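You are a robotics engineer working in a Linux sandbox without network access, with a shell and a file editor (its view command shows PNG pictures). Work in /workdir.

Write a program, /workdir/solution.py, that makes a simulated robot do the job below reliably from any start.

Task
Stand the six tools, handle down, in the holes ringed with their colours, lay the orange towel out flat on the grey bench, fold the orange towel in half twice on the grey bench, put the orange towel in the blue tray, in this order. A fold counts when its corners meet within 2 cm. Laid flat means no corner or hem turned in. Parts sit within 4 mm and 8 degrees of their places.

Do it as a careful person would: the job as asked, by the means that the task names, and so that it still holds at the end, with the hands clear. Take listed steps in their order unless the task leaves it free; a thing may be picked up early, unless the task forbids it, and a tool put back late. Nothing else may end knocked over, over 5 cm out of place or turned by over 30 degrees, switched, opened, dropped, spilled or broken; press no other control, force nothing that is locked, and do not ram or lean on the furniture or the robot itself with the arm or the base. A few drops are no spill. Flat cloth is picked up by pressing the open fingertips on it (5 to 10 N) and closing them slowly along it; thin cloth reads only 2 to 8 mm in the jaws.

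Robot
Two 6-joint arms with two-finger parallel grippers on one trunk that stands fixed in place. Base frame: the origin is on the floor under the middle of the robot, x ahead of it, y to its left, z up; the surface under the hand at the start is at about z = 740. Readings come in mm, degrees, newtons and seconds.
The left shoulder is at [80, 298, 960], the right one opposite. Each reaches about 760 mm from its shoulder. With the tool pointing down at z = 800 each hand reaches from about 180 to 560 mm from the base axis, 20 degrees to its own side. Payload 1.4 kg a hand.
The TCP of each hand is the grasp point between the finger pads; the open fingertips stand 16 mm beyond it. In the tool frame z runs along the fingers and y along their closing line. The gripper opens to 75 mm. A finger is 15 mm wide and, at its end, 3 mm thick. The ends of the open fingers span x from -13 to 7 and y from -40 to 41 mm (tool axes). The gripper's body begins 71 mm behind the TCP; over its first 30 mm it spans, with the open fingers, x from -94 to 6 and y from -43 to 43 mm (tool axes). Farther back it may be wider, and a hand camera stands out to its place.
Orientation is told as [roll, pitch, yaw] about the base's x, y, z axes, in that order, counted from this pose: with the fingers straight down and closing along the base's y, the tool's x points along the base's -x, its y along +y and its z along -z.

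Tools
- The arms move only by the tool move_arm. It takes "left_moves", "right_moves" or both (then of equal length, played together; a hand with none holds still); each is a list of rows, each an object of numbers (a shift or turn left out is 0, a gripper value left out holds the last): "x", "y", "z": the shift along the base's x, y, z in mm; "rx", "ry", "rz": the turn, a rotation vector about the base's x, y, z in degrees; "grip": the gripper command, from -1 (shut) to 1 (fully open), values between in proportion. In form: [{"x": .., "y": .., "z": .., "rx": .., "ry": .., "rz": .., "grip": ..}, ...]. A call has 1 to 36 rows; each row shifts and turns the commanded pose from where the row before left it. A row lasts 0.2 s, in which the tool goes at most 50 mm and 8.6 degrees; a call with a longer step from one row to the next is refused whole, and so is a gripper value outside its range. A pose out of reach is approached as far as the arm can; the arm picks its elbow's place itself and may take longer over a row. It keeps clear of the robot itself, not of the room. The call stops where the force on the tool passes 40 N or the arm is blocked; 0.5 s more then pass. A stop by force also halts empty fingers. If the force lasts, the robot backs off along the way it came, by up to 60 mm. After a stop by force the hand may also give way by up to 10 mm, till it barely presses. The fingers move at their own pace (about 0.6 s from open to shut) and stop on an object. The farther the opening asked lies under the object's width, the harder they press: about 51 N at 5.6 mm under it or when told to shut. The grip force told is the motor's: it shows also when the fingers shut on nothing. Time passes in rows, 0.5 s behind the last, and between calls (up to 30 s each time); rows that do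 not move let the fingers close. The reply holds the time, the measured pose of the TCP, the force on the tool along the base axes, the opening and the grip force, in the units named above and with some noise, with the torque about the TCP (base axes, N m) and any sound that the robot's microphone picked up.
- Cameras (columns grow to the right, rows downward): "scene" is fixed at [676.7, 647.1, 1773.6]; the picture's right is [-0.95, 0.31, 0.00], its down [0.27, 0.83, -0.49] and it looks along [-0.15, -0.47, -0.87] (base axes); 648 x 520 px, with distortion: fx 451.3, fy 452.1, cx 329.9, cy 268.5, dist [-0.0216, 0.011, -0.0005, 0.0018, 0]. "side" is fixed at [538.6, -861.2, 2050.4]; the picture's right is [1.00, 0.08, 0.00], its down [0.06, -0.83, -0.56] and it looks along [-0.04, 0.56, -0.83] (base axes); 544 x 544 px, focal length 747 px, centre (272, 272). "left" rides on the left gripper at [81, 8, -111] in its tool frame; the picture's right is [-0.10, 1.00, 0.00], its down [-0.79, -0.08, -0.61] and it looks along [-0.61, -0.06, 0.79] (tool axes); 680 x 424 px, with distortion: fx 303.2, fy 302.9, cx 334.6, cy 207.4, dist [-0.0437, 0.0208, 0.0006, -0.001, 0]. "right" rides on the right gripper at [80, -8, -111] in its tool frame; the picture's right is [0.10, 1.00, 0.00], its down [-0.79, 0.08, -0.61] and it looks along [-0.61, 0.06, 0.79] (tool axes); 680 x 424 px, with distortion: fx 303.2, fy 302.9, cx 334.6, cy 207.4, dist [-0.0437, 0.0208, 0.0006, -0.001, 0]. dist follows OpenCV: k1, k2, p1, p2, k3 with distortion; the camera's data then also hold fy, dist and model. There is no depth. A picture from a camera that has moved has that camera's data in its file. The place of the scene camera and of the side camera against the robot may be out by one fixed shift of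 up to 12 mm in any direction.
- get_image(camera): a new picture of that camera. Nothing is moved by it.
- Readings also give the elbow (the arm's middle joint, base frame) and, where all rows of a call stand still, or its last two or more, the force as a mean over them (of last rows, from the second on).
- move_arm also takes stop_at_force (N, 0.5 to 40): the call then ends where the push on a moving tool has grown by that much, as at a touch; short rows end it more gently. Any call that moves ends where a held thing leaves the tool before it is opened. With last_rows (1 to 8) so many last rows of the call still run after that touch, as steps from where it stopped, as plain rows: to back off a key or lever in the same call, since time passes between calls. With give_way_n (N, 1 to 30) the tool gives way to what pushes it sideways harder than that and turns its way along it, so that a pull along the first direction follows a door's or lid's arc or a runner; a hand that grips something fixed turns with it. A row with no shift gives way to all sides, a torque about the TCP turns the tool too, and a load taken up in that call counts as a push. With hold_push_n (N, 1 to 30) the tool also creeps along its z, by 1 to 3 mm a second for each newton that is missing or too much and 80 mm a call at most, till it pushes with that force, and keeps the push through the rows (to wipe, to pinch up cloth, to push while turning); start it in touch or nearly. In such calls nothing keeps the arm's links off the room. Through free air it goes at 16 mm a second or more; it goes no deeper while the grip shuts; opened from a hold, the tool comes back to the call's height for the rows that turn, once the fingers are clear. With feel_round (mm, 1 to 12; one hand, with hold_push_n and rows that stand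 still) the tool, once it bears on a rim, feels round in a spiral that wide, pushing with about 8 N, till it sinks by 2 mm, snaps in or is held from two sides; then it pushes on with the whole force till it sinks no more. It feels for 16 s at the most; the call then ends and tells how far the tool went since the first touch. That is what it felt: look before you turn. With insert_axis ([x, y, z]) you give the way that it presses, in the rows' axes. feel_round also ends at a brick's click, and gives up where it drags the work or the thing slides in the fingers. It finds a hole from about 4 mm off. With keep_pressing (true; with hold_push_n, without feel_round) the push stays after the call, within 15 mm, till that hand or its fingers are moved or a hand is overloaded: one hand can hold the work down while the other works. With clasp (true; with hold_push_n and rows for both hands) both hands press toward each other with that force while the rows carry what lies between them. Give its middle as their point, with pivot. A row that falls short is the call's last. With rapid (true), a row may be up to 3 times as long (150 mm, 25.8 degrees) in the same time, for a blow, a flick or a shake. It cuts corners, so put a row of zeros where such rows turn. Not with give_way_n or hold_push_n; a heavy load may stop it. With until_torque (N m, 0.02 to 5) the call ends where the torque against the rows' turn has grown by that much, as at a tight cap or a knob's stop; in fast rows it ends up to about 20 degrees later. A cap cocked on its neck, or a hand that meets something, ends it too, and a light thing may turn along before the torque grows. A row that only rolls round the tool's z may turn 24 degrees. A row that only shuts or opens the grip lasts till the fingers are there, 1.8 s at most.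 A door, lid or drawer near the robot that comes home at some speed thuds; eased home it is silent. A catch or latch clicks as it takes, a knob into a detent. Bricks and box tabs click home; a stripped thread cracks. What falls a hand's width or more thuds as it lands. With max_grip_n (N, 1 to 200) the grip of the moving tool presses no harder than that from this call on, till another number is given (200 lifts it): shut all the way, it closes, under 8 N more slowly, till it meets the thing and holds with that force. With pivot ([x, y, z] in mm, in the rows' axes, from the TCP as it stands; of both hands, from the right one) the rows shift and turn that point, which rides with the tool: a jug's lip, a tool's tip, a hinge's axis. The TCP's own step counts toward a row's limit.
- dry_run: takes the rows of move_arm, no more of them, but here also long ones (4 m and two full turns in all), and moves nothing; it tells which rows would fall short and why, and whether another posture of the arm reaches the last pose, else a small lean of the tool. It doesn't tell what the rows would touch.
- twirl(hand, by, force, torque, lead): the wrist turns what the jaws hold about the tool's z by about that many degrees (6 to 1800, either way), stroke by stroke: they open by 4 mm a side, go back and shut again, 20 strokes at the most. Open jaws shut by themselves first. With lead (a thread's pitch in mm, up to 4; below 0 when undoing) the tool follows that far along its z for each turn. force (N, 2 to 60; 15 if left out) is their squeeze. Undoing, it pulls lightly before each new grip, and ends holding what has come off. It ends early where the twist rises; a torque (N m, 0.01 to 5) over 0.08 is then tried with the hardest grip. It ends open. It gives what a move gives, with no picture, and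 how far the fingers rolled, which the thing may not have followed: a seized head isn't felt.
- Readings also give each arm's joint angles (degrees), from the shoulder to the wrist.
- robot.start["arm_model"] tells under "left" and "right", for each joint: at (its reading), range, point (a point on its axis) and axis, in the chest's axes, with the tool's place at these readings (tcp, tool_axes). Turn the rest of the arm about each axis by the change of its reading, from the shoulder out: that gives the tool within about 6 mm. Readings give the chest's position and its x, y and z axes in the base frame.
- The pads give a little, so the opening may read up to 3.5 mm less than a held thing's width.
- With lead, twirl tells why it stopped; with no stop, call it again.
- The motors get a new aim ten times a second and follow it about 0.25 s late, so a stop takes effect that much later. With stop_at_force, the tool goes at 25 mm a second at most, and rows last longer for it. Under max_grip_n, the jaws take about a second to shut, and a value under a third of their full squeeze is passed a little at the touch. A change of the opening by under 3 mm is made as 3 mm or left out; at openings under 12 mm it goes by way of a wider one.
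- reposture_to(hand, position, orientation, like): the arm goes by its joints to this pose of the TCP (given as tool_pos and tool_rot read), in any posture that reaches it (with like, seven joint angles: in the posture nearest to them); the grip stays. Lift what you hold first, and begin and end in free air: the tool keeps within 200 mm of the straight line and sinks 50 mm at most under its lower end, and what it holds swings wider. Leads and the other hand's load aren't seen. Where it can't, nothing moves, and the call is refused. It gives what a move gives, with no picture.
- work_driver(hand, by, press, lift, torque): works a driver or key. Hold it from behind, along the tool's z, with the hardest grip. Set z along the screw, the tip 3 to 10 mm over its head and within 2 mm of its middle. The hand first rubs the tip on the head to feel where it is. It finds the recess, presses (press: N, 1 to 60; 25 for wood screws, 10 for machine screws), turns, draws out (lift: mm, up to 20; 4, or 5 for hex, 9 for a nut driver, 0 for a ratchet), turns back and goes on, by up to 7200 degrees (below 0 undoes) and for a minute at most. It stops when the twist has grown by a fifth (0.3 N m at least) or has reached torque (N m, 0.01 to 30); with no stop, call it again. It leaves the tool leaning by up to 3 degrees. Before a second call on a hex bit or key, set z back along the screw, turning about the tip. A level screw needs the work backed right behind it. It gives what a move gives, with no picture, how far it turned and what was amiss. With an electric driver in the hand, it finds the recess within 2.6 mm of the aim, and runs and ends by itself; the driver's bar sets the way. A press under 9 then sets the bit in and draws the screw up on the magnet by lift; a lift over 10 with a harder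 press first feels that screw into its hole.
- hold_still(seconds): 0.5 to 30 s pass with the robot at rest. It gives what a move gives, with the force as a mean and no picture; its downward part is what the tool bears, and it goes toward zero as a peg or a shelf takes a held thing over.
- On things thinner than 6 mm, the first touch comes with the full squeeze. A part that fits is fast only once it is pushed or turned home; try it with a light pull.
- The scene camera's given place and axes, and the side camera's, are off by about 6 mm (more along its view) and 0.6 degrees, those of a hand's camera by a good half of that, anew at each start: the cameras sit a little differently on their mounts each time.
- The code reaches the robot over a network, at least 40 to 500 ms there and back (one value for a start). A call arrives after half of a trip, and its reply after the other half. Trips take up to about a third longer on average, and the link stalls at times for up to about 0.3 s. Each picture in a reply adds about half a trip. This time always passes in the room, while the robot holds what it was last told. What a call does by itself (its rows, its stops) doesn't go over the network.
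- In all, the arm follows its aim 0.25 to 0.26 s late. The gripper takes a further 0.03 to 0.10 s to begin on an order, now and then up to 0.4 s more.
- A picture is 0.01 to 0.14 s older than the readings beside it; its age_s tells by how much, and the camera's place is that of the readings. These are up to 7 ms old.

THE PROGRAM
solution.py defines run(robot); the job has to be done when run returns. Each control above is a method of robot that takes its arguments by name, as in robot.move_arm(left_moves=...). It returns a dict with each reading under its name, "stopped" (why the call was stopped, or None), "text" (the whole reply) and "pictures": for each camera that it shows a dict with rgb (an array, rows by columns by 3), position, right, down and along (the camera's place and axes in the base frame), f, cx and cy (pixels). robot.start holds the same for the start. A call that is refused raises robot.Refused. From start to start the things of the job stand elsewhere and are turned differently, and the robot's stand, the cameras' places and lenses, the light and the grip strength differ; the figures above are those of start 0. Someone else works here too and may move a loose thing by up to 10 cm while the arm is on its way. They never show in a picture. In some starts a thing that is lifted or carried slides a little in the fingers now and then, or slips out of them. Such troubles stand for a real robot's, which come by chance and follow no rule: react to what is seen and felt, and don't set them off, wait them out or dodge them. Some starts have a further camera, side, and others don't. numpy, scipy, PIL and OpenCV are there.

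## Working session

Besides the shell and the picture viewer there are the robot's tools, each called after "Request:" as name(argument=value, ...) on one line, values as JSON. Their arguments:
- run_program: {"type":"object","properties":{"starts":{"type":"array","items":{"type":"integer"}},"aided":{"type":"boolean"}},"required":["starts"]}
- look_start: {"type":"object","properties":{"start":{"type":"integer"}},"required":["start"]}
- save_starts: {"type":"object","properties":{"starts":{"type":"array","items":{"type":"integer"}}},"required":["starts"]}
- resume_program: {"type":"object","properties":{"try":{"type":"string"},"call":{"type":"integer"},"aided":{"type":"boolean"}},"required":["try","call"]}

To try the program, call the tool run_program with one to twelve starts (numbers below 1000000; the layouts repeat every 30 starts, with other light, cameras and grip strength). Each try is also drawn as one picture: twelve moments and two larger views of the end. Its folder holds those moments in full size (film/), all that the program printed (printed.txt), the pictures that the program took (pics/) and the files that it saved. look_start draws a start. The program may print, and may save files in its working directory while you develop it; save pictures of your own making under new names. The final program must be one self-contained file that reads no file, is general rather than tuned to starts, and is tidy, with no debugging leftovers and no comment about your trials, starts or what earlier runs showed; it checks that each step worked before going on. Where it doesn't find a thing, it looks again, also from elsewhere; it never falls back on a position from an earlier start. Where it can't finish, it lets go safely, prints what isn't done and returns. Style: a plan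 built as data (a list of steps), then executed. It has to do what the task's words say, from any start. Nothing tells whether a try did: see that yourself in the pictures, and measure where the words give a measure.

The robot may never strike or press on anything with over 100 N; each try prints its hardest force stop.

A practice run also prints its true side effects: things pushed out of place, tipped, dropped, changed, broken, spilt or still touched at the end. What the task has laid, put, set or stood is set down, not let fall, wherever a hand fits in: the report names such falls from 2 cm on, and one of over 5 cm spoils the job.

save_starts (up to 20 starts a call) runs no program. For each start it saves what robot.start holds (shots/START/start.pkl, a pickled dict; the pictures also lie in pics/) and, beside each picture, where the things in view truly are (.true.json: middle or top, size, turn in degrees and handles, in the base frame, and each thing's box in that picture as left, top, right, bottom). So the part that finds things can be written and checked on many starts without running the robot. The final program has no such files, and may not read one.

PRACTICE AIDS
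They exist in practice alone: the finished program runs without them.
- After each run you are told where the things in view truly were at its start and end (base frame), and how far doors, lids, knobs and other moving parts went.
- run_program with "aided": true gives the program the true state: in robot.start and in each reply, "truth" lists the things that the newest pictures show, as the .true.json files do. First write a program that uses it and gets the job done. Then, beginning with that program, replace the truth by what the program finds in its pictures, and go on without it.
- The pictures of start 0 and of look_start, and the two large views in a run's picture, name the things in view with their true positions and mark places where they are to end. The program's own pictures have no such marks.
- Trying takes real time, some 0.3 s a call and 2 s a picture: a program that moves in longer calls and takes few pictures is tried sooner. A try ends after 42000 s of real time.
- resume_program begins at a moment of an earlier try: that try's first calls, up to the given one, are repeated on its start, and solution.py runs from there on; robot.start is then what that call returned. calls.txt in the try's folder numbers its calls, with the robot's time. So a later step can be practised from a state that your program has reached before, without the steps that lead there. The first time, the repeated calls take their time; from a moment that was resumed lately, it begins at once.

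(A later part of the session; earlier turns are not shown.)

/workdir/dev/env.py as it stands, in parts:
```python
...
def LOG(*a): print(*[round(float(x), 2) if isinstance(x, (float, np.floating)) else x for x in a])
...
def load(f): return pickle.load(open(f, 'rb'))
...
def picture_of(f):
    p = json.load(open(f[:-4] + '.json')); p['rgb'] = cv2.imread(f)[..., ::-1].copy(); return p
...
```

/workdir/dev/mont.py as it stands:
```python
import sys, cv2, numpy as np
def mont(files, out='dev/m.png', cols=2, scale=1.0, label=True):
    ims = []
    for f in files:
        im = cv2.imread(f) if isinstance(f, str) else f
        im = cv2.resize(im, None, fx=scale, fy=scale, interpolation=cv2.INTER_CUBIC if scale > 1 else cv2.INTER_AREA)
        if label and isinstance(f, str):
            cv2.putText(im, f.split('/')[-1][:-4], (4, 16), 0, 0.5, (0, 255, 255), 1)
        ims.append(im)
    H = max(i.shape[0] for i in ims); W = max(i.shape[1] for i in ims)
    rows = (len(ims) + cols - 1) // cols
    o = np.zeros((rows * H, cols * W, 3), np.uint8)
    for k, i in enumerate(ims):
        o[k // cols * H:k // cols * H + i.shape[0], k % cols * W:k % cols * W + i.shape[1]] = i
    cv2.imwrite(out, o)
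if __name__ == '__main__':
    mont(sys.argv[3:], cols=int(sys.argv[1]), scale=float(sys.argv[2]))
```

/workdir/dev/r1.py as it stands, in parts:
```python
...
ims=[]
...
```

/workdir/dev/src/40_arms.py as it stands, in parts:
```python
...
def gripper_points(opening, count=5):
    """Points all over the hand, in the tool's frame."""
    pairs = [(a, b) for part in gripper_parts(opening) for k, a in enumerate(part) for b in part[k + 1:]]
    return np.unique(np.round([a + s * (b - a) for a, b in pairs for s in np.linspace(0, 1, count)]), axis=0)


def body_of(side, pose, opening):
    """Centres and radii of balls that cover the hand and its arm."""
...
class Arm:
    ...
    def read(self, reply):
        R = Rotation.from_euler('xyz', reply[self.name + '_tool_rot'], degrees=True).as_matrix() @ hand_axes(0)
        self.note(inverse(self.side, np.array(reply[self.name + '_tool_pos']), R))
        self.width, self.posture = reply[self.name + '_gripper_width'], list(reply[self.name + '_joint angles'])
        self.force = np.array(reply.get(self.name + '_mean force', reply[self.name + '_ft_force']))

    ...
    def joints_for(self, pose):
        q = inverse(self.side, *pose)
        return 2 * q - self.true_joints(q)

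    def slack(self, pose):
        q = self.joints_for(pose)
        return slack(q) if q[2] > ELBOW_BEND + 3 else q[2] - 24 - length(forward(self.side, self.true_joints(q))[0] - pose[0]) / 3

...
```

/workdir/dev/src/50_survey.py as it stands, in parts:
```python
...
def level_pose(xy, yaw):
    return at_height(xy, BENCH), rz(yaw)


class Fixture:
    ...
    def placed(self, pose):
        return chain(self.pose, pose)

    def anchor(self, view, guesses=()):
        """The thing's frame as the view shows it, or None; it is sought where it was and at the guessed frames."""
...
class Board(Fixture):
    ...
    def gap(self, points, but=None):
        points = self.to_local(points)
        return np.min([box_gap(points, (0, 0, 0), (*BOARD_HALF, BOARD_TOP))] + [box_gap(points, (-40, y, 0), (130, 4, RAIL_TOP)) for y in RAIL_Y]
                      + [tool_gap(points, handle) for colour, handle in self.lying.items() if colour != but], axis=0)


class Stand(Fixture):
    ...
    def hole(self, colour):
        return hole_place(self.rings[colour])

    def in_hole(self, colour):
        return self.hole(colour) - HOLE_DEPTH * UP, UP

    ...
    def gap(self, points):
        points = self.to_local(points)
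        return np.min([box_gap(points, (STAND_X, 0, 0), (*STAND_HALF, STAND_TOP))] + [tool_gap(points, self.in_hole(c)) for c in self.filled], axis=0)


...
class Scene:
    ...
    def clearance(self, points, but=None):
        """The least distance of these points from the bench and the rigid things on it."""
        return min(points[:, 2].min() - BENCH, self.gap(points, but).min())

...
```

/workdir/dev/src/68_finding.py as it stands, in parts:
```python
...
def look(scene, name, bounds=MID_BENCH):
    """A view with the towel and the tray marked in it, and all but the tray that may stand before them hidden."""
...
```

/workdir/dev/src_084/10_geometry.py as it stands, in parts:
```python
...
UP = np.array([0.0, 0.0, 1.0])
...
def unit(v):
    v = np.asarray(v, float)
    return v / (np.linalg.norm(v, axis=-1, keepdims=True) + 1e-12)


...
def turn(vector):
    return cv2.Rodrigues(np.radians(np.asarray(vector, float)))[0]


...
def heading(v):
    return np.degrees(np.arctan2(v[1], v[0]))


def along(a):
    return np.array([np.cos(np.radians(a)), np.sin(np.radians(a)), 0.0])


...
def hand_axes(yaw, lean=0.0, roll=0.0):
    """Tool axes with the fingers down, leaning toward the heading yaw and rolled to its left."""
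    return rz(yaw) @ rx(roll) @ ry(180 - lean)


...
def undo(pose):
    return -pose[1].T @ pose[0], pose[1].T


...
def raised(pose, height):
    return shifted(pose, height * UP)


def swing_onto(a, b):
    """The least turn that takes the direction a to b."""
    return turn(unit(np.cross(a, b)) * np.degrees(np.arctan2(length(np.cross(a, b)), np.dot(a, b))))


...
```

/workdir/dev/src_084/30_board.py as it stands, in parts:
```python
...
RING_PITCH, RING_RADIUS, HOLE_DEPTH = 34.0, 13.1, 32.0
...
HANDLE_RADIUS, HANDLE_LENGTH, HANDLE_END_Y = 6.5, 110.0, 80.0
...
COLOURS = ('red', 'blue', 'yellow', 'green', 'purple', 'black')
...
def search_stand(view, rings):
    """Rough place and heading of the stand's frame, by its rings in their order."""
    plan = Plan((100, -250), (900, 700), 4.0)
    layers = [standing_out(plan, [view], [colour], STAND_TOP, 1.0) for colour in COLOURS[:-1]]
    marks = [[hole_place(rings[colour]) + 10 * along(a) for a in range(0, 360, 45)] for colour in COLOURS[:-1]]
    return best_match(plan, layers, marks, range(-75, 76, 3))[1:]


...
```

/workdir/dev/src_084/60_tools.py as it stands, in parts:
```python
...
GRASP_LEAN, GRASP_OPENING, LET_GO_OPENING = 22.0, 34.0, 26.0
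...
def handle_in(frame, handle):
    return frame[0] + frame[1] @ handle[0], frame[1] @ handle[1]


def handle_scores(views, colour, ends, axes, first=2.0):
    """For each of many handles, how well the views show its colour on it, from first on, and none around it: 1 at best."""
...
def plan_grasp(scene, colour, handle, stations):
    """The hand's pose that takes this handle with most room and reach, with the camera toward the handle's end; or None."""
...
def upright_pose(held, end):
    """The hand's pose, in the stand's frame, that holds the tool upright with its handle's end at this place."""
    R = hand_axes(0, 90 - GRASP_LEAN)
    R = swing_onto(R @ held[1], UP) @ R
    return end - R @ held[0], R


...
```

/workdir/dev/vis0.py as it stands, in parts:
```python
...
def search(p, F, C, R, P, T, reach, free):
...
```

```bash
cd /workdir; cat > dev/p4.py <<'E'
from env import *
import re
for d in sorted(glob.glob('/workdir/runs/085_start*')):
    L=open(d+'/log.txt').read()
    for n,colour in re.findall(r'#(\d+) STEP stand the (\w+) tool',L):
        scene,_=load(d+'/cp_%s.pkl'%n); arm=scene.rig.left; board=scene.board
        LOG0=LOG; LOG=lambda *a:None
        handle=handle_in(board.pose,board.lying[colour]); g=plan_grasp(scene,colour,handle,(50,56,62,68)); LOG=LOG0
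        c,r=body_of(1,g,34); gaps=scene.stand.gap(c[:9])-r[:9]
        m=re.search(r'#%s STEP stand the %s.*?settled (\S+) (\[.*?\])'%(n,colour),L,re.S)
        if gaps.min()<25 or float(m[1])>1.5: print(d[-3:],colour,'notch',board.notches[colour],'filled',sorted(scene.stand.rings[k] for k in scene.stand.filled),'yaw %.0f'%board.yaw,gaps.round(),m[1],m[2],arm.joints_for(g).round())
E
cd dev; python3 p4.py
```

```text
  grasp 4.66 4.94 34.06 0 56 4
  grasp 4.66 4.94 26.44 0 56 4
121 purple notch 4 filled [4] yaw -9 [411. 332. 333. 281. 228. 176. 122. 107.  73.] 1.84 [-1.3 -0.6  1.1] [-19.  57.  73.  52. -22.  80.]
  grasp 4.66 4.94 39.26 0 56 4
  grasp 4.2 3.22 13.04 0 68 7
121 black notch 5 filled [1, 3, 4] yaw -9 [390. 278. 285. 229. 170. 111.  46.  27.  -6.] 1.01 [-0.   0.6 -0.8] [-20.  69.  49.  65. -22.  79.]
  grasp 4.66 4.94 42.68 0 56 4
  grasp 4.66 4.94 42.9 0 56 4
  grasp 4.66 4.94 34.79 0 56 4
  grasp 4.66 4.94 34.0 0 56 4
  grasp 4.66 4.94 36.11 0 56 4
  grasp 4.48 4.12 24.65 0 68 7
124 black notch 5 filled [1, 3, 4] yaw 3 [379. 288. 292. 236. 177. 116.  49.  29.  -6.] 0.8 [-0.5  0.6 -0.3] [ -5.  61.  65.  54. -19.  83.]
  grasp 4.66 4.94 37.49 0 56 4
  grasp 4.66 4.94 35.36 0 56 4
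  grasp 4.66 4.94 36.7 0 56 4
  grasp 4.66 4.94 35.85 0 56 4
  grasp 4.66 4.94 38.36 0 56 4
  grasp 4.66 4.68 30.76 0 56 4
130 black notch 5 filled [1, 3, 4] yaw 4 [358. 293. 294. 237. 177. 115.  45.  26. -17.] 1.81 [ 1.1  0.4 -1.4] [ -6.  52.  84.  48. -24.  83.]
  grasp 4.66 4.94 35.09 0 56 4
  grasp 4.66 4.94 25.31 0 56 4
  grasp 4.66 4.94 39.46 0 56 4
  grasp 4.66 4.94 35.29 0 56 4
  grasp 4.66 4.94 41.36 0 56 4
  grasp 3.88 2.36 27.29 0 62 4
131 black notch 5 filled [1, 3, 4] yaw -6 [368. 287. 290. 233. 173. 112.  44.  27.  -9.] 0.62 [-0.4  0.2 -0.4] [-15.  57.  74.  51. -18.  79.]
  grasp 4.66 4.94 41.09 0 56 4
  grasp 4.66 4.94 30.95 0 56 4
  grasp 4.66 4.94 40.59 0 56 4
  grasp 4.66 4.94 36.67 0 56 4
  grasp 4.66 4.94 43.02 0 56 4
  grasp 4.48 4.12 29.72 0 68 7
132 black notch 5 filled [1, 3, 4] yaw 2 [330. 282. 285. 229. 171. 112.  48.  30.  11.] 1.17 [-0.7  0.9  0.2] [-19.  49.  88.  48. -19.  70.]
  grasp 4.66 4.94 34.63 0 56 4
  grasp 4.66 4.94 26.61 0 56 4
  grasp 4.66 4.94 30.2 0 56 4
  grasp 4.66 4.94 30.47 0 56 4
  grasp 4.66 4.94 29.76 0 56 4
  grasp 4.66 3.98 30.76 0 56 4
133 black notch 5 filled [1, 3, 4] yaw -13 [350. 301. 298. 242. 181. 118.  47.  25. -28.] 4.69 [ 3.4 -1.1  3. ] [-11.  47.  94.  37. -22.  87.]
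  grasp 4.66 4.94 43.46 0 56 4
  grasp 4.66 4.94 39.56 0 56 4
  grasp 4.66 4.94 42.82 0 56 4
  grasp 4.48 4.08 32.91 0 68 7
134 black notch 5 filled [1, 3, 4] yaw 2 [332. 285. 287. 231. 172. 113.  47.  29.   6.] 1.22 [ 0.8 -0.9  0.2] [-16.  49.  90.  45. -20.  75.]
  grasp 4.66 4.94 32.99 0 56 4
  grasp 4.66 4.94 24.4 0 56 4
  grasp 4.66 4.94 32.01 0 56 4
  grasp 4.66 4.94 24.69 0 56 4
  grasp 4.66 4.94 37.89 0 56 4
  grasp 4.66 4.07 12.59 0 56 4
136 black notch 5 filled [1, 3, 4] yaw -1 [394. 279. 285. 229. 169. 109.  42.  25. -15.] 1.11 [-0.4  0.4 -1. ] [-13.  71.  47.  66. -21.  76.]
  grasp 4.66 4.94 41.99 0 56 4
  grasp 4.66 4.94 44.55 0 56 4
  grasp 4.66 4.94 30.72 0 56 4
  grasp 4.66 4.94 30.51 0 56 4
  grasp 4.66 4.94 31.35 0 56 4
  grasp 4.66 4.25 27.34 0 56 4
186 black notch 5 filled [1, 3, 4] yaw -6 [378. 294. 296. 239. 178. 116.  45.  25. -23.] 2.85 [-2.  0. -2.] [ -8.  59.  72.  51. -20.  88.]
  grasp 4.66 4.94 31.98 0 56 4
  grasp 4.66 4.94 31.62 0 56 4
  grasp 4.66 4.94 14.22 0 56 4
  grasp 3.66 4.94 5.01 0 56 4
  grasp 4.66 4.94 20.34 0 56 4
  grasp 2.87 5.26 8.57 8 50 7
189 black notch 5 filled [1, 3, 4] yaw 20 [377. 270. 282. 231. 179. 121.  57.  41.   5.] 0.99 [ 0.7  0.2 -0.6] [-10.  73.  42.  69. -22.  59.]
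  grasp 4.66 4.94 24.56 0 56 4
  grasp 4.66 4.94 27.44 0 56 4
  grasp 4.66 4.94 44.12 0 56 4
  grasp 4.66 4.94 40.35 0 56 4
  grasp 4.66 4.94 40.7 0 56 4
  grasp 4.66 3.58 35.51 0 56 4
195 black notch 5 filled [1, 3, 4] yaw 3 [335. 290. 290. 233. 173. 111.  41.  23. -17.] 0.99 [ 0.2 -1.  -0.1] [ -9.  47.  94.  42. -19.  75.]
  grasp 4.66 4.94 30.78 0 56 4
  grasp 4.66 4.94 21.68 0 56 4
  grasp 4.66 4.94 12.08 0 56 4
  grasp 3.52 4.36 15.45 8 56 7
  grasp 4.66 4.94 19.14 0 56 4
  grasp 2.38 3.59 19.31 16 56 10
199 black notch 5 filled [1, 3, 4] yaw 6 [421. 315. 320. 267. 209. 149.  81.  61.  14.] 1.3 [-1.3 -0.1  0.3] [-16.  70.  49.  58. -27.  67.]
  grasp 4.66 4.94 24.63 0 56 4
  grasp 4.66 4.94 28.71 0 56 4
```

```bash
cd /workdir; cat > dev/p5.py <<'E'
from env import *
import re
LOG=lambda *a:None
def plan_grasp2(scene, colour, handle, stations):
    end, axis = handle; arm = scene.rig.left
    level = along(heading(axis))
    points = np.vstack([gripper_points(GRASP_OPENING), gripper_points(2 * HANDLE_RADIUS)])
    best = (-4.0, None)
    for roll in (0, -8, 8, -16, 16, -24, 24, -34, 34):
        tilt = swing_onto(level, axis) @ turn(roll * level)
        R = tilt @ hand_axes(heading(axis), -GRASP_LEAN)
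        for station in stations:
            for height in (4, 7, 10, 12):
                pose = end + station * axis + height * tilt @ UP, R
                reach = min(scene.rig.left.slack(raised(pose, up)) for up in (0, 60))
                if reach > 2:
                    room = scene.clearance(pose[0] + points @ R.T, but=colour)
                    c,r=body_of(1,pose,34); wr=(scene.stand.gap(c[:9])-r[:9]).min()
                    merit = min(room, 3.5) + 0.2 * min(reach, 10) - 0.03 * abs(roll) - 0.3 * height + 0.06 * (station - stations[0]) + 0.3*min(wr-8,0)
                    best = max(best, (merit, pose, room, reach, roll, station, height, wr), key=lambda b: b[0])
    return best
for d in sorted(glob.glob('/workdir/runs/085_start*')):
  L=open(d+'/log.txt').read(); n=re.search(r'#(\d+) checkpoint surveyed',L)[1]
  for order in ((3,4,2,5,1,0),(5,3,4,2,1,0),(3,5,4,2,1,0)):
    scene,_=load(d+'/cp_%s.pkl'%n); board,stand=scene.board,scene.stand; out=''
    for k in order[:4]:
        colour=[c for c in COLOURS if board.notches[c]==k][0]
        handle=handle_in(board.pose,board.lying[colour]); b=plan_grasp2(scene,colour,handle,(50,56,62,68))
        if b[1] is None: out+=' NONE'; continue
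        held=handle_in(undo(b[1]),handle); del board.lying[colour]
        pts=gripper_points(LET_GO_OPENING)
        def cl(dp):
            p=stand.placed(upright_pose(held,stand.hole(colour)-dp*UP)); return scene.clearance(p[0]+pts@p[1].T)
        deep=next((dp for dp in range(31,0,-1) if cl(dp)>2.5),0)
        out+=' | n%d h%d room %.1f roll %d st %d ht %d wr %d deep %d'%(k,stand.rings[colour],b[2],b[4],b[5],b[6],b[7],deep); stand.filled.add(colour)
    print(d[-3:],out)
E
cd dev; python3 p5.py
```

```text
121  | n3 h4 room 4.9 roll 0 st 56 ht 4 wr 86 deep 29 | n4 h3 room 4.9 roll 0 st 56 ht 4 wr 71 deep 31 | n2 h1 room 4.9 roll 0 st 56 ht 4 wr 111 deep 31 | n5 h0 room 3.6 roll 16 st 56 ht 10 wr 6 deep 31
121  | n5 h0 room 3.1 roll 0 st 68 ht 7 wr 72 deep 31 | n3 h4 room 4.9 roll 0 st 56 ht 4 wr 35 deep 29 | n4 h3 room 4.4 roll 8 st 56 ht 7 wr 12 deep 31 | n2 h1 room 4.9 roll 0 st 56 ht 4 wr 79 deep 31
121  | n3 h4 room 4.9 roll 0 st 56 ht 4 wr 86 deep 29 | n5 h0 room 3.1 roll 0 st 68 ht 7 wr 72 deep 31 | n4 h3 room 4.4 roll 8 st 56 ht 7 wr 12 deep 31 | n2 h1 room 4.9 roll 0 st 56 ht 4 wr 79 deep 31
124  | n3 h4 room 4.9 roll 0 st 56 ht 4 wr 87 deep 29 | n4 h3 room 4.9 roll 0 st 56 ht 4 wr 72 deep 31 | n2 h1 room 4.9 roll 0 st 56 ht 4 wr 112 deep 31 | n5 h0 room 3.2 roll 16 st 62 ht 12 wr 9 deep 31
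124  | n5 h0 room 3.1 roll 0 st 68 ht 7 wr 73 deep 31 | n3 h4 room 4.9 roll 0 st 56 ht 4 wr 34 deep 29 | n4 h3 room 4.4 roll 8 st 56 ht 7 wr 12 deep 31 | n2 h1 room 4.9 roll 0 st 56 ht 4 wr 78 deep 31
124  | n3 h4 room 4.9 roll 0 st 56 ht 4 wr 87 deep 29 | n5 h0 room 3.1 roll 0 st 68 ht 7 wr 73 deep 31 | n4 h3 room 4.4 roll 8 st 56 ht 7 wr 12 deep 31 | n2 h1 room 4.9 roll 0 st 56 ht 4 wr 78 deep 31
130  | n3 h4 room 4.9 roll 0 st 56 ht 4 wr 86 deep 29 | n4 h3 room 4.9 roll 0 st 56 ht 4 wr 72 deep 31 | n2 h1 room 4.9 roll 0 st 56 ht 4 wr 112 deep 31 | n5 h0 room 3.2 roll 16 st 62 ht 12 wr 10 deep 31
130  | n5 h0 room 3.1 roll 0 st 68 ht 7 wr 72 deep 31 | n3 h4 room 4.9 roll 0 st 56 ht 4 wr 35 deep 29 | n4 h3 room 4.4 roll 8 st 56 ht 7 wr 12 deep 31 | n2 h1 room 4.9 roll 0 st 56 ht 4 wr 78 deep 31
130  | n3 h4 room 4.9 roll 0 st 56 ht 4 wr 86 deep 29 | n5 h0 room 3.1 roll 0 st 68 ht 7 wr 72 deep 31 | n4 h3 room 4.4 roll 8 st 56 ht 7 wr 12 deep 31 | n2 h1 room 4.9 roll 0 st 56 ht 4 wr 78 deep 31
131  | n3 h4 room 4.9 roll 0 st 56 ht 4 wr 86 deep 29 | n4 h3 room 4.9 roll 0 st 56 ht 4 wr 72 deep 31 | n2 h1 room 4.9 roll 0 st 56 ht 4 wr 112 deep 31 | n5 h0 room 3.2 roll 16 st 62 ht 12 wr 10 deep 31
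131  | n5 h0 room 3.1 roll 0 st 68 ht 7 wr 72 deep 31 | n3 h4 room 4.9 roll 0 st 56 ht 4 wr 35 deep 29 | n4 h3 room 4.4 roll 8 st 56 ht 7 wr 12 deep 31 | n2 h1 room 4.9 roll 0 st 56 ht 4 wr 78 deep 31
131  | n3 h4 room 4.9 roll 0 st 56 ht 4 wr 86 deep 29 | n5 h0 room 3.1 roll 0 st 68 ht 7 wr 72 deep 31 | n4 h3 room 4.4 roll 8 st 56 ht 7 wr 12 deep 31 | n2 h1 room 4.9 roll 0 st 56 ht 4 wr 78 deep 31
132  | n3 h4 room 4.9 roll 0 st 56 ht 4 wr 84 deep 29 | n4 h3 room 4.9 roll 0 st 56 ht 4 wr 68 deep 31 | n2 h1 room 4.9 roll 0 st 56 ht 4 wr 111 deep 31 | n5 h0 room 3.7 roll 8 st 68 ht 10 wr 12 deep 31
132  | n5 h0 room 3.1 roll 0 st 68 ht 7 wr 68 deep 31 | n3 h4 room 4.9 roll 0 st 56 ht 4 wr 41 deep 29 | n4 h3 room 4.4 roll 8 st 56 ht 7 wr 17 deep 31 | n2 h1 room 4.9 roll 0 st 56 ht 4 wr 85 deep 31
132  | n3 h4 room 4.9 roll 0 st 56 ht 4 wr 84 deep 29 | n5 h0 room 3.1 roll 0 st 68 ht 7 wr 68 deep 31 | n4 h3 room 4.4 roll 8 st 56 ht 7 wr 17 deep 31 | n2 h1 room 4.9 roll 0 st 56 ht 4 wr 85 deep 31
133  | n3 h4 room 4.9 roll 0 st 56 ht 4 wr 91 deep 29 | n4 h3 room 4.9 roll 0 st 56 ht 4 wr 76 deep 31 | n2 h1 room 4.9 roll 0 st 56 ht 4 wr 106 deep 31 | n5 h0 room 2.2 roll 16 st 68 ht 12 wr 8 deep 31
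133  | n5 h0 room 3.1 roll 0 st 68 ht 7 wr 77 deep 31 | n3 h4 room 4.9 roll 0 st 56 ht 4 wr 34 deep 29 | n4 h3 room 4.4 roll 8 st 56 ht 7 wr 13 deep 31 | n2 h1 room 4.9 roll 0 st 56 ht 4 wr 77 deep 31
133  | n3 h4 room 4.9 roll 0 st 56 ht 4 wr 91 deep 29 | n5 h0 room 3.1 roll 0 st 68 ht 7 wr 77 deep 31 | n4 h3 room 4.4 roll 8 st 56 ht 7 wr 13 deep 31 | n2 h1 room 4.9 roll 0 st 56 ht 4 wr 77 deep 31
134  | n3 h4 room 4.9 roll 0 st 56 ht 4 wr 84 deep 29 | n4 h3 room 4.9 roll 0 st 56 ht 4 wr 68 deep 31 | n2 h1 room 4.9 roll 0 st 56 ht 4 wr 111 deep 31 | n5 h0 room 3.7 roll 8 st 68 ht 10 wr 10 deep 31
134  | n5 h0 room 3.1 roll 0 st 68 ht 7 wr 69 deep 31 | n3 h4 room 4.9 roll 0 st 56 ht 4 wr 39 deep 29 | n4 h3 room 4.4 roll 8 st 56 ht 7 wr 15 deep 31 | n2 h1 room 4.9 roll 0 st 56 ht 4 wr 83 deep 31
134  | n3 h4 room 4.9 roll 0 st 56 ht 4 wr 84 deep 29 | n5 h0 room 3.1 roll 0 st 68 ht 7 wr 69 deep 31 | n4 h3 room 4.4 roll 8 st 56 ht 7 wr 15 deep 31 | n2 h1 room 4.9 roll 0 st 56 ht 4 wr 83 deep 31
136  | n3 h4 room 4.9 roll 0 st 56 ht 4 wr 85 deep 29 | n4 h3 room 4.9 roll 0 st 56 ht 4 wr 70 deep 31 | n2 h1 room 4.9 roll 0 st 56 ht 4 wr 111 deep 31 | n5 h0 room 3.6 roll 16 st 56 ht 10 wr 7 deep 31
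136  | n5 h0 room 3.1 roll 0 st 68 ht 7 wr 71 deep 31 | n3 h4 room 4.9 roll 0 st 56 ht 4 wr 36 deep 29 | n4 h3 room 4.4 roll 8 st 56 ht 7 wr 13 deep 31 | n2 h1 room 4.9 roll 0 st 56 ht 4 wr 79 deep 31
136  | n3 h4 room 4.9 roll 0 st 56 ht 4 wr 85 deep 29 | n5 h0 room 3.1 roll 0 st 68 ht 7 wr 71 deep 31 | n4 h3 room 4.4 roll 8 st 56 ht 7 wr 13 deep 31 | n2 h1 room 4.9 roll 0 st 56 ht 4 wr 79 deep 31
186  | n3 h4 room 4.9 roll 0 st 56 ht 4 wr 88 deep 29 | n4 h3 room 4.9 roll 0 st 56 ht 4 wr 74 deep 31 | n2 h1 room 4.9 roll 0 st 56 ht 4 wr 110 deep 31 | n5 h0 room 3.2 roll 16 st 62 ht 12 wr 6 deep 31
186  | n5 h0 room 3.1 roll 0 st 68 ht 7 wr 75 deep 31 | n3 h4 room 4.9 roll 0 st 56 ht 4 wr 34 deep 29 | n4 h3 room 4.4 roll 8 st 56 ht 7 wr 12 deep 31 | n2 h1 room 4.9 roll 0 st 56 ht 4 wr 77 deep 31
186  | n3 h4 room 4.9 roll 0 st 56 ht 4 wr 88 deep 29 | n5 h0 room 3.1 roll 0 st 68 ht 7 wr 75 deep 31 | n4 h3 room 4.4 roll 8 st 56 ht 7 wr 12 deep 31 | n2 h1 room 4.9 roll 0 st 56 ht 4 wr 77 deep 31
189  | n3 h4 room 4.9 roll 0 st 56 ht 4 wr 85 deep 29 | n4 h3 room 4.4 roll 8 st 56 ht 7 wr 80 deep 31 | n2 h1 room 4.9 roll 0 st 56 ht 4 wr 115 deep 31 | n5 h0 room 5.3 roll 8 st 50 ht 7 wr 8 deep 31
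189  | n5 h0 room 5.2 roll 8 st 50 ht 7 wr 70 deep 14 | n3 h4 room 4.9 roll 0 st 56 ht 4 wr 52 deep 29 | n4 h3 room 4.4 roll 8 st 56 ht 7 wr 28 deep 31 | n2 h1 room 4.9 roll 0 st 56 ht 4 wr 96 deep 31
189  | n3 h4 room 4.9 roll 0 st 56 ht 4 wr 85 deep 29 | n5 h0 room 5.2 roll 8 st 50 ht 7 wr 70 deep 31 | n4 h3 room 4.4 roll 8 st 56 ht 7 wr 28 deep 31 | n2 h1 room 4.9 roll 0 st 56 ht 4 wr 96 deep 31
195  | n3 h4 room 4.9 roll 0 st 56 ht 4 wr 85 deep 29 | n4 h3 room 4.9 roll 0 st 56 ht 4 wr 69 deep 31 | n2 h1 room 4.9 roll 0 st 56 ht 4 wr 111 deep 31 | n5 h0 room 3.7 roll 8 st 68 ht 10 wr 6 deep 31
195  | n5 h0 room 3.1 roll 0 st 68 ht 7 wr 70 deep 31 | n3 h4 room 4.9 roll 0 st 56 ht 4 wr 37 deep 29 | n4 h3 room 4.4 roll 8 st 56 ht 7 wr 14 deep 31 | n2 h1 room 4.9 roll 0 st 56 ht 4 wr 81 deep 31
195  | n3 h4 room 4.9 roll 0 st 56 ht 4 wr 85 deep 29 | n5 h0 room 3.1 roll 0 st 68 ht 7 wr 70 deep 31 | n4 h3 room 4.4 roll 8 st 56 ht 7 wr 14 deep 31 | n2 h1 room 4.9 roll 0 st 56 ht 4 wr 81 deep 31
199  | n3 h4 room 4.9 roll 0 st 56 ht 4 wr 84 deep 29 | n4 h3 room 4.4 roll 8 st 56 ht 7 wr 82 deep 31 | n2 h1 room 4.9 roll 0 st 56 ht 4 wr 112 deep 31 | n5 h0 room 3.6 roll 16 st 56 ht 10 wr 17 deep 31
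199  | n5 h0 room 3.2 roll 16 st 62 ht 12 wr 85 deep 24 | n3 h4 room 4.9 roll 0 st 56 ht 4 wr 43 deep 29 | n4 h3 room 4.4 roll 8 st 56 ht 7 wr 19 deep 31 | n2 h1 room 4.9 roll 0 st 56 ht 4 wr 87 deep 31
199  | n3 h4 room 4.9 roll 0 st 56 ht 4 wr 84 deep 29 | n5 h0 room 3.2 roll 16 st 62 ht 12 wr 85 deep 31 | n4 h3 room 4.4 roll 8 st 56 ht 7 wr 19 deep 31 | n2 h1 room 4.9 roll 0 st 56 ht 4 wr 87 deep 31
```

```bash
cd /workdir/dev; sed -i 's/for order in ((3,4,2,5,1,0),(5,3,4,2,1,0),(3,5,4,2,1,0))/for order in ((3,4,5,2,1,0),)/; s/order\[:4\]/order[2:]/' p5.py; python3 p5.py; cd ..; python3 - <<'E'
import glob,pickle,sys
sys.path.insert(0,'dev')
from env import *
import re
seen=set()
for d in sorted(glob.glob('/workdir/runs/08*_start*')):
    L=open(d+'/log.txt').read(); m=re.search(r'#(\d+) checkpoint surveyed',L)
    if m:
        try: s,_=load(d+'/cp_%s.pkl'%m[1])
        except Exception as e: continue
        seen.add((str(s.board.notches),str(s.stand.rings)))
print(seen)
E
```

```text
121  | n5 h0 room 3.1 roll 0 st 68 ht 7 wr 72 deep 31 | n2 h1 room 4.9 roll 0 st 56 ht 4 wr 79 deep 21 | n1 h5 room 4.9 roll 0 st 56 ht 4 wr 122 deep 26 | n0 h2 room 4.9 roll 0 st 56 ht 4 wr 166 deep 26
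124  | n5 h0 room 3.1 roll 0 st 68 ht 7 wr 73 deep 31 | n2 h1 room 4.9 roll 0 st 56 ht 4 wr 78 deep 21 | n1 h5 room 4.9 roll 0 st 56 ht 4 wr 121 deep 26 | n0 h2 room 4.9 roll 0 st 56 ht 4 wr 164 deep 26
130  | n5 h0 room 3.1 roll 0 st 68 ht 7 wr 72 deep 31 | n2 h1 room 4.9 roll 0 st 56 ht 4 wr 78 deep 21 | n1 h5 room 4.9 roll 0 st 56 ht 4 wr 122 deep 26 | n0 h2 room 4.9 roll 0 st 56 ht 4 wr 165 deep 26
131  | n5 h0 room 3.1 roll 0 st 68 ht 7 wr 72 deep 31 | n2 h1 room 4.9 roll 0 st 56 ht 4 wr 78 deep 21 | n1 h5 room 4.9 roll 0 st 56 ht 4 wr 121 deep 26 | n0 h2 room 4.9 roll 0 st 56 ht 4 wr 165 deep 26
132  | n5 h0 room 3.1 roll 0 st 68 ht 7 wr 68 deep 31 | n2 h1 room 4.9 roll 0 st 56 ht 4 wr 85 deep 21 | n1 h5 room 4.9 roll 0 st 56 ht 4 wr 131 deep 26 | n0 h2 room 4.9 roll 0 st 56 ht 4 wr 178 deep 26
133  | n5 h0 room 3.1 roll 0 st 68 ht 7 wr 77 deep 31 | n2 h1 room 4.9 roll 0 st 56 ht 4 wr 77 deep 21 | n1 h5 room 4.9 roll 0 st 56 ht 4 wr 120 deep 26 | n0 h2 room 4.9 roll 0 st 56 ht 4 wr 163 deep 26
134  | n5 h0 room 3.1 roll 0 st 68 ht 7 wr 69 deep 31 | n2 h1 room 4.9 roll 0 st 56 ht 4 wr 83 deep 21 | n1 h5 room 4.9 roll 0 st 56 ht 4 wr 129 deep 26 | n0 h2 room 4.9 roll 0 st 56 ht 4 wr 175 deep 26
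136  | n5 h0 room 3.1 roll 0 st 68 ht 7 wr 71 deep 31 | n2 h1 room 4.9 roll 0 st 56 ht 4 wr 79 deep 21 | n1 h5 room 4.9 roll 0 st 56 ht 4 wr 123 deep 26 | n0 h2 room 4.9 roll 0 st 56 ht 4 wr 167 deep 26
186  | n5 h0 room 3.1 roll 0 st 68 ht 7 wr 75 deep 31 | n2 h1 room 4.9 roll 0 st 56 ht 4 wr 77 deep 21 | n1 h5 room 4.9 roll 0 st 56 ht 4 wr 120 deep 26 | n0 h2 room 4.9 roll 0 st 56 ht 4 wr 163 deep 26
189  | n5 h0 room 5.2 roll 8 st 50 ht 7 wr 70 deep 14 | n2 h1 room 4.9 roll 0 st 56 ht 4 wr 96 deep 21 | n1 h5 room 4.9 roll 0 st 56 ht 4 wr 142 deep 26 | n0 h2 room 4.9 roll 0 st 56 ht 4 wr 189 deep 26
195  | n5 h0 room 3.1 roll 0 st 68 ht 7 wr 70 deep 31 | n2 h1 room 4.9 roll 0 st 56 ht 4 wr 81 deep 21 | n1 h5 room 4.9 roll 0 st 56 ht 4 wr 126 deep 26 | n0 h2 room 4.9 roll 0 st 56 ht 4 wr 171 deep 26
199  | n5 h0 room 3.2 roll 16 st 62 ht 12 wr 85 deep 24 | n2 h1 room 4.9 roll 0 st 56 ht 4 wr 87 deep 21 | n1 h5 room 4.9 roll 0 st 56 ht 4 wr 132 deep 26 | n0 h2 room 4.9 roll 0 st 56 ht 4 wr 177 deep 26
{("{'red': 0, 'blue': 1, 'yellow': 2, 'green': 3, 'purple': 4, 'black': 5}", "{'red': 2, 'blue': 5, 'yellow': 1, 'green': 4, 'purple': 3, 'black': 0}")}
```

```bash
cd /workdir/dev; sed -i 's/order\[2:\]/order/; s/print(d\[-3:\],out)/print(d[-3:],"|".join(out.split("|")[3:5]))/' p5.py; python3 p5.py
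```

```text
121  n5 h0 room 3.1 roll 0 st 68 ht 7 wr 63 deep 31 | n2 h1 room 4.9 roll 0 st 56 ht 4 wr 79 deep 31 
124  n5 h0 room 3.1 roll 0 st 68 ht 7 wr 60 deep 31 | n2 h1 room 4.9 roll 0 st 56 ht 4 wr 78 deep 31 
130  n5 h0 room 3.1 roll 0 st 68 ht 7 wr 61 deep 31 | n2 h1 room 4.9 roll 0 st 56 ht 4 wr 78 deep 31 
131  n5 h0 room 3.1 roll 0 st 68 ht 7 wr 61 deep 31 | n2 h1 room 4.9 roll 0 st 56 ht 4 wr 78 deep 31 
132  n5 h0 room 3.1 roll 0 st 68 ht 7 wr 68 deep 31 | n2 h1 room 4.9 roll 0 st 56 ht 4 wr 85 deep 31 
133  n5 h0 room 3.1 roll 0 st 68 ht 7 wr 50 deep 31 | n2 h1 room 4.9 roll 0 st 56 ht 4 wr 77 deep 31 
134  n5 h0 room 3.1 roll 0 st 68 ht 7 wr 69 deep 31 | n2 h1 room 4.9 roll 0 st 56 ht 4 wr 83 deep 31 
136  n5 h0 room 3.1 roll 0 st 68 ht 7 wr 65 deep 31 | n2 h1 room 4.9 roll 0 st 56 ht 4 wr 79 deep 31 
186  n5 h0 room 3.1 roll 0 st 68 ht 7 wr 55 deep 31 | n2 h1 room 4.9 roll 0 st 56 ht 4 wr 77 deep 31 
189  n5 h0 room 5.3 roll 8 st 50 ht 7 wr 70 deep 31 | n2 h1 room 4.9 roll 0 st 56 ht 4 wr 96 deep 31 
195  n5 h0 room 3.1 roll 0 st 68 ht 7 wr 67 deep 31 | n2 h1 room 4.9 roll 0 st 56 ht 4 wr 81 deep 31 
199  n5 h0 room 3.6 roll 16 st 56 ht 10 wr 75 deep 31 | n2 h1 room 4.9 roll 0 st 56 ht 4 wr 87 deep 31 
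```

```bash
cd /workdir; ls runs/085_start189/pics | tail -40 | grep png | tr '\n' ' '; echo; sed -n '790,800p' runs/085_start189/calls.txt | cut -c1-100; ls runs/085_start189/cp_* | tr '\n' ' '; ls runs/085_start133/cp_* | tr '\n' ' '; grep -n get_image runs/085_start133/calls.txt | sed -n '40,62p' | cut -c1-80
```

```text
850_right.png 853_left.png 855_left.png 857_left.png 859_left.png 861_left.png 863_left.png 865_left.png 867_left.png 869_left.png 871_left.png 873_left.png 876_left.png 878_left.png 880_left.png 883_scene.png 884_side.png 886_left.png 888_left.png 890_right.png 
790 1418.3 s get_image
791 1420.3 s move_arm
792 1425.2 s move_arm
793 1425.3 s get_image
794 1425.6 s get_image
795 1429.3 s move_arm
796 1429.5 s get_image
797 1433.8 s move_arm
798 1434.0 s get_image
799 1440.2 s move_arm
800 1440.3 s get_image
runs/085_start189/cp_120.pkl runs/085_start189/cp_177.pkl runs/085_start189/cp_207.pkl runs/085_start189/cp_27.pkl runs/085_start189/cp_331.pkl runs/085_start189/cp_448.pkl runs/085_start189/cp_477.pkl runs/085_start189/cp_492.pkl runs/085_start189/cp_517.pkl runs/085_start189/cp_669.pkl runs/085_start189/cp_69.pkl runs/085_start189/cp_698.pkl runs/085_start189/cp_713.pkl runs/085_start189/cp_743.pkl runs/085_start189/cp_770.pkl runs/085_start189/cp_788.pkl runs/085_start189/cp_839.pkl runs/085_start189/cp_95.pkl runs/085_start133/cp_1103.pkl runs/085_start133/cp_1213.pkl runs/085_start133/cp_123.pkl runs/085_start133/cp_27.pkl runs/085_start133/cp_285.pkl runs/085_start133/cp_361.pkl runs/085_start133/cp_60.pkl runs/085_start133/cp_674.pkl runs/085_start133/cp_702.pkl runs/085_start133/cp_717.pkl runs/085_start133/cp_747.pkl runs/085_start133/cp_777.pkl runs/085_start133/cp_794.pkl runs/085_start133/cp_89.pkl 139:139 237.7 s get_image
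140:140 238.0 s get_image
142:142 241.7 s get_image
144:144 246.3 s get_image
146:146 252.7 s get_image
149:149 261.7 s get_image
151:151 266.3 s get_image
153:153 273.4 s get_image
155:155 278.0 s get_image
157:157 283.6 s get_image
159:159 287.0 s get_image
161:161 291.3 s get_image
163:163 294.9 s get_image
165:165 299.7 s get_image
167:167 304.3 s get_image
169:169 311.1 s get_image
171:171 315.6 s get_image
173:173 321.1 s get_image
175:175 325.6 s get_image
178:178 331.5 s get_image
179:179 331.8 s get_image
181:181 335.3 s get_image
183:183 339.7 s get_image
```

```bash
cd /workdir; ls runs/085_start189/pics | grep png | tail -28 | head -9 | tr '\n' ' '; ls runs/085_start133/pics | grep png | awk -F_ '$1>145 && $1<165' | tr '\n' ' '; cat > dev/p6.py <<'E'
from env import *
def view_of(scene,f):
    name=f[:-4].split('_')[-1]
    class R:
        def get_image(self,camera): return {'pictures':{camera:picture_of(f)}}
    scene.rig.robot=R(); return scene.rig.look(name)
import sys
d=sys.argv[1]; scene,_=load('/workdir/runs/%s/cp_%s.pkl'%(d,sys.argv[2])); ims=[]
L0=LOG
for p in sys.argv[3:]:
    v=view_of(scene,'/workdir/runs/%s/pics/%s.png'%(d,p)); LOG=lambda *a:None
    frame=scene.stand.anchor(v,[level_pose(*search_stand(v,scene.stand.rings))]); out={}
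    if frame:
      for c in COLOURS:
        end,axis=handle_in(frame,scene.stand.in_hole(c)); axes=unit(axis+[(x,y,0) for x in (-.03,0,.03) for y in (-.03,0,.03)])
        out[c]=round(float(handle_scores([v],c,np.tile(end,(9,1)),axes,HOLE_DEPTH+4).max()),2)
    print(p,out); ims.append(v.rgb[...,::-1].copy())
mont(ims,'/workdir/dev/m.png',2,1)
E
```

```text
836_right.png 837_scene.png 838_side.png 840_right.png 843_scene.png 844_side.png 846_left.png 848_left.png 850_right.png 147_right.png 151_left.png 
```

```bash
cd /workdir; ls runs/085_start133/pics | grep png | awk -F_ '$1>120 && $1<215' | tr '\n' ' '; cd dev; python3 p6.py 085_start189 788 840_right 846_left 848_left 850_right
```

```text
124_right.png 125_left.png 131_right.png 132_left.png 139_right.png 140_left.png 147_right.png 151_left.png 166_scene.png 167_side.png 169_left.png 171_left.png 174_right.png 177_left.png 180_left.png 182_left.png 184_left.png 187_left.png 189_left.png 191_left.png 193_left.png 196_left.png 198_left.png 200_left.png 203_left.png 205_left.png 207_left.png 210_scene.png 211_side.png 213_left.png    anchor Stand right 81 0.71 [-1.   0.8 -0.6]
840_right {'red': 0.84, 'blue': 0.64, 'yellow': 0.77, 'green': 0.78, 'purple': 0.29, 'black': 0.83}
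   anchor Stand left 101 0.89 [-1.9  5.   5.5]
846_left {'red': 0.89, 'blue': 0.67, 'yellow': 0.93, 'green': 0.76, 'purple': 0.84, 'black': 0.8}
   anchor Stand left 56 0.84 [-1.1 -4.3  0.3]
848_left {'red': 0.0, 'blue': 0.92, 'yellow': 0.77, 'green': -0.01, 'purple': 0.0, 'black': 0.51}
   anchor Stand right 92 0.81 [ 4.8 -3.2 -3.8]
850_right {'red': 0.83, 'blue': 0.71, 'yellow': 0.83, 'green': 0.81, 'purple': 0.34, 'black': 0.59}
```

View /workdir/dev/m.png

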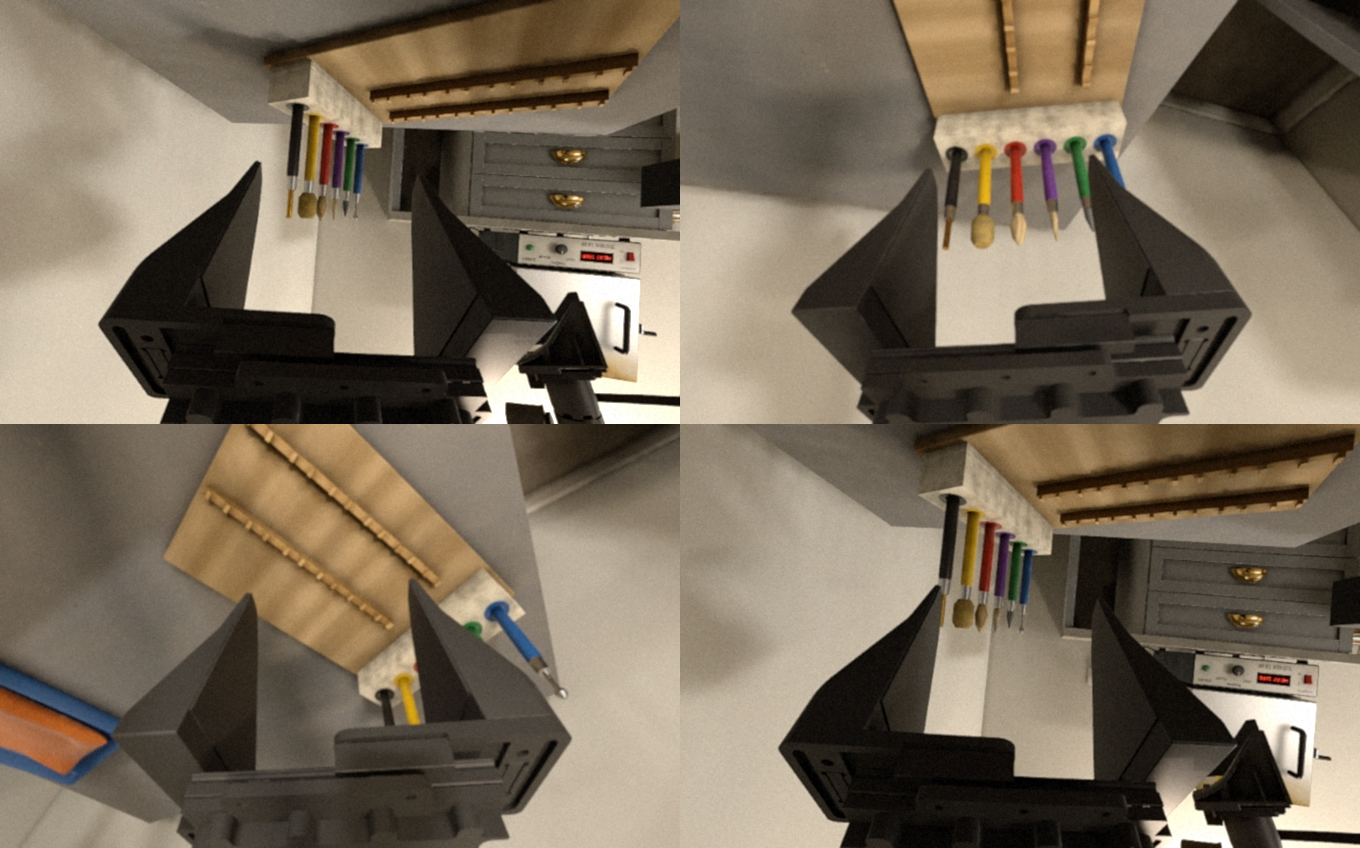

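```bash
cd /workdir/dev; python3 p6.py 085_start133 123 169_left 171_left 213_left | grep -v anchor; cd ..; sed -n '/STEP lay the towel flat/,/NOT DONE/p' runs/085_start133/log.txt | grep "workplace\|wall\|TROUBLE" | cut -c1-220 | head -14; grep -n "refused\|out of reach" runs/085_start133/log.txt | cut -c1-420 | sed -n '1,6p'
```

```text
169_left {'red': -0.5, 'blue': -0.43, 'yellow': 0.51, 'green': 0.47, 'purple': 0.61, 'black': -0.26}
171_left {}
213_left {'red': -0.48, 'blue': -0.52, 'yellow': 0.58, 'green': 0.61, 'purple': 0.52, 'black': -0.26}
 562.9 #290 workplace [245.  -22.1] 154.87 -149.84 moved [0. 0. 0.] ([449.0, -284.0, 755.0], -95.0)
 577.7 #297   wall 0.0 [  0. 117.  29.] [ 439.7 -349.3    0.3] [-2.2 -0.6  1.4]
 585.5 #304 workplace [245.  -22.1] 154.87 -149.84 moved [-0.5 -1.5  0. ] ([449.0, -285.0, 755.0], -95.0)
 600.0 #311   wall 0.0 [  0. 117.  29.] [ 440.2 -348.7    0.4] [-1.8 -0.6  1.2]
 607.6 #318 workplace [245.  -22.1] 154.87 -149.84 moved [-0.4 -1.2  0. ] ([449.0, -285.0, 755.0], -95.0)
 622.1 #325   wall 0.0 [  0. 117.  29.] [ 439.9 -348.9    0.4] [-2.1 -0.7  1.2]
 629.8 #332 workplace [245.  -22.1] 154.87 -149.84 moved [0.  0.9 0.1] ([449.0, -283.0, 755.0], -95.0)
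 644.4 #339   wall 0.0 [  0. 117.  29.] [ 439.8 -349.     0.3] [-1.  -0.3  1.4]
 652.2 #346 workplace [245.  -22.1] 154.87 -149.84 moved [-0.1  0.6  0. ] ([449.0, -283.0, 755.0], -95.0)
 667.0 #353   wall 2.0 [  0. 117.  29.] [ 439.5 -348.5    0.3] [-1.  -0.1  1.1]
 672.4 #356 TROUBLE the tray leaves no room for the towel | [[385,69,743],[453,-39,745],[578,-75,747],[444,84,764]] 0.3 
 681.4 #366 workplace [245.  -22.1] 154.87 -150.36 moved [-11.9 -61.6   6. ] ([437.0, -346.0, 755.0], -89.0)
 701.5 #374 TROUBLE missed | [[384,69,743],[453,-39,745],[578,-85,745],[449,84,764]] 0.31
 762.6 #404 TROUBLE the towel is not in the left hand | [[479,70,743],[486,-140,744],[372,-207,915],[381,-47,747]] 0.35 
217: 731.0 #387   REPLY {'right hand out of reach, approached as far as the arm can': "row 1 (row 1: the arm can't take that pose from this posture; short by 11.0 mm and 2.0 degrees)"}
339:1031.1 #525   REPLY {'left hand out of reach, approached as far as the arm can': "row 1 (row 1: the arm can't take that pose from this posture; short by 15.0 mm and 4.0 degrees)"}
633:1630.2 #815   REPLY {'left hand out of reach, approached as far as the arm can': "row 2 (row 2: the arm would meet the robot's body; short by 6.0 mm and 1.0 degrees)"}
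634:1630.2 #815 TROUBLE refused it found no way there; nothing moved
635:1632.6 #817   REPLY {'left hand out of reach, approached as far as the arm can': "row 1 (row 1: the arm would meet the robot's body; short by 15.0 mm and 3.0 degrees)"}
636:1634.3 #819   REPLY {'left hand out of reach, approached as far as the arm can': "row 1 (row 1: the arm would meet the robot's body; short by 15.0 mm and 3.0 degrees)"}
```

```bash
cd /workdir; sed -n '618,660p' runs/085_start133/log.txt | cut -c1-200; grep -h " wall " runs/08[2345]*/log.txt | awk '{print $4}' | sort -n | tr '\n' ' '
```

```text
1583.5 #796    anchor Stand right 86 0.75 [ 0.  0. -0.]
1583.5 #796   STANDS green 0.88 [(4, 760.0)]
1583.5 #796    anchor Stand right 86 0.75 [-0. -0.  0.]
1583.5 #796   STANDS purple 0.95 [(4, 760.0)]
1583.5 #796    anchor Stand right 86 0.75 [ 0.  0. -0.]
1583.5 #796   STANDS black -0.29 [(90, 750.0)]
1594.4 #802    anchor Stand left 99 0.89 [-1.4  2.5  3.1]
1594.4 #802    anchor Board left 15 0.79 None
1598.8 #804    anchor Stand left 96 0.94 [ 1.  -3.1  0.5]
1598.8 #804    anchor Board left 34 0.56 [-35.4 -20.    0.7]
1605.4 #806    anchor Stand right 86 0.75 [ 2.3 -0.9 -3. ]
1605.4 #806   STANDS red -0.5 [(87, 759.0)]
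1618.6 #811   candidate [255.4 359.9 764.8] -103.39 0.95 0.87 [286.4 407.2 763.9] [-31.4 -47.9   1. ]
1618.6 #811   grasp -0.78 1.74 2.41 0 50 10
1628.6 #814   lying [-2.3 -3.1  0.4] [-32.1 -47.5   1.1] 0.8 0.97
1630.2 #815   REPLY {'left hand out of reach, approached as far as the arm can': "row 2 (row 2: the arm would meet the robot's body; short by 6.0 mm and 1.0 degrees)"}
1630.2 #815 TROUBLE refused it found no way there; nothing moved
1632.6 #817   REPLY {'left hand out of reach, approached as far as the arm can': "row 1 (row 1: the arm would meet the robot's body; short by 15.0 mm and 3.0 degrees)"}
1634.3 #819   REPLY {'left hand out of reach, approached as far as the arm can': "row 1 (row 1: the arm would meet the robot's body; short by 15.0 mm and 3.0 degrees)"}
1636.1 #821   REPLY {'left hand out of reach, approached as far as the arm can': "row 1 (row 1: the arm would meet the robot's body; short by 15.0 mm and 3.0 degrees)"}
1637.9 #823   REPLY {'left hand out of reach, approached as far as the arm can': "row 1 (row 1: the arm would meet the robot's body; short by 17.0 mm and 3.0 degrees)"}
1640.0 #825   REPLY {'left hand out of reach, approached as far as the arm can': "row 3 (row 3: the arm would meet the robot's body; short by 10.0 mm and 2.0 degrees)"}
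1640.0 #825 TROUBLE refused it found no way there; nothing moved
1644.9 #829   REPLY {'left hand out of reach, approached as far as the arm can': "row 1 (row 1: the arm would meet the robot's body; short by 7.0 mm and 2.0 degrees)"}
1646.7 #831   REPLY {'left hand out of reach, approached as far as the arm can': "row 1 (row 1: the arm would meet the robot's body; short by 6.0 mm and 2.0 degrees)"}
1647.6 #832   settled 7.39 [0.8 5.8 4.6]
1650.8 #834   REPLY {'left hand out of reach, approached as far as the arm can': "row 1 (row 1: the arm would meet the robot's body; short by 9.0 mm and 3.0 degrees)"}
1650.8 #834 TROUBLE refused it found no way there; nothing moved
1651.9 #835   REPLY {'left hand out of reach, approached as far as the arm can': "row 1 (row 1: the arm would meet the robot's body; short by 20.0 mm and 3.0 degrees)"}
1651.9 #835 TROUBLE refused it found no way there; nothing moved
1653.8 #837   REPLY {'left hand out of reach, approached as far as the arm can': "row 1 (row 1: the arm would meet the robot's body; short by 20.0 mm and 1.0 degrees)"}
1653.8 #837 TROUBLE refused it found no way there; nothing moved
1662.8 #841    anchor Stand right 80 0.7 [-2.1  4.8 -0.4]
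1662.8 #841    anchor Stand left 93 0.85 [-1.8 -5.6  1.1]
1662.8 #841   measured 0.24 0.5 [44.7  0.5 25. ] [-54.5  -0.1 -17.6] over hole [-5.5  1.1 15.5] [ 6.3 -0.2 57. ] False
1662.8 #841 TROUBLE red it does not sit in the fingers as it should 
1674.8 #847    anchor Stand left 96 0.81 [1.5 4.9 1.8]
1674.8 #847    anchor Board left 13 0.81 None
1679.3 #849    anchor Stand left 34 0.74 [ 0.1 -1.8  0.7]
1679.3 #849    anchor Board left 33 0.59 [-37.  -15.4   1.5]
1687.6 #852    anchor Stand right 84 0.74 [-0.1 -0.2 -2.4]
1687.6 #852    anchor Stand left 98 0.89 [-1.4 -1.2  0.4]
1687.6 #852   measured 0.25 0.68 [43.9  0.4 26.6] [-52.5   0.2 -22.9] over hole [-7.7  4.6 16.8] [ 0.7 -0.4 57.3] False
0.0 0.0 0.0 0.0 2.0 2.4 2.4 2.4 2.4 2.4 2.4 2.4 2.4 2.4 2.4 2.4 2.4 2.5 2.5 2.5 2.5 2.5 2.5 2.5 2.5 2.6 2.6 2.6 2.6 2.6 2.6 2.6 2.6 2.6 2.6 2.6 2.6 2.6 2.6 2.6 2.6 2.6 2.6 2.7 2.7 2.7 2.7 
```

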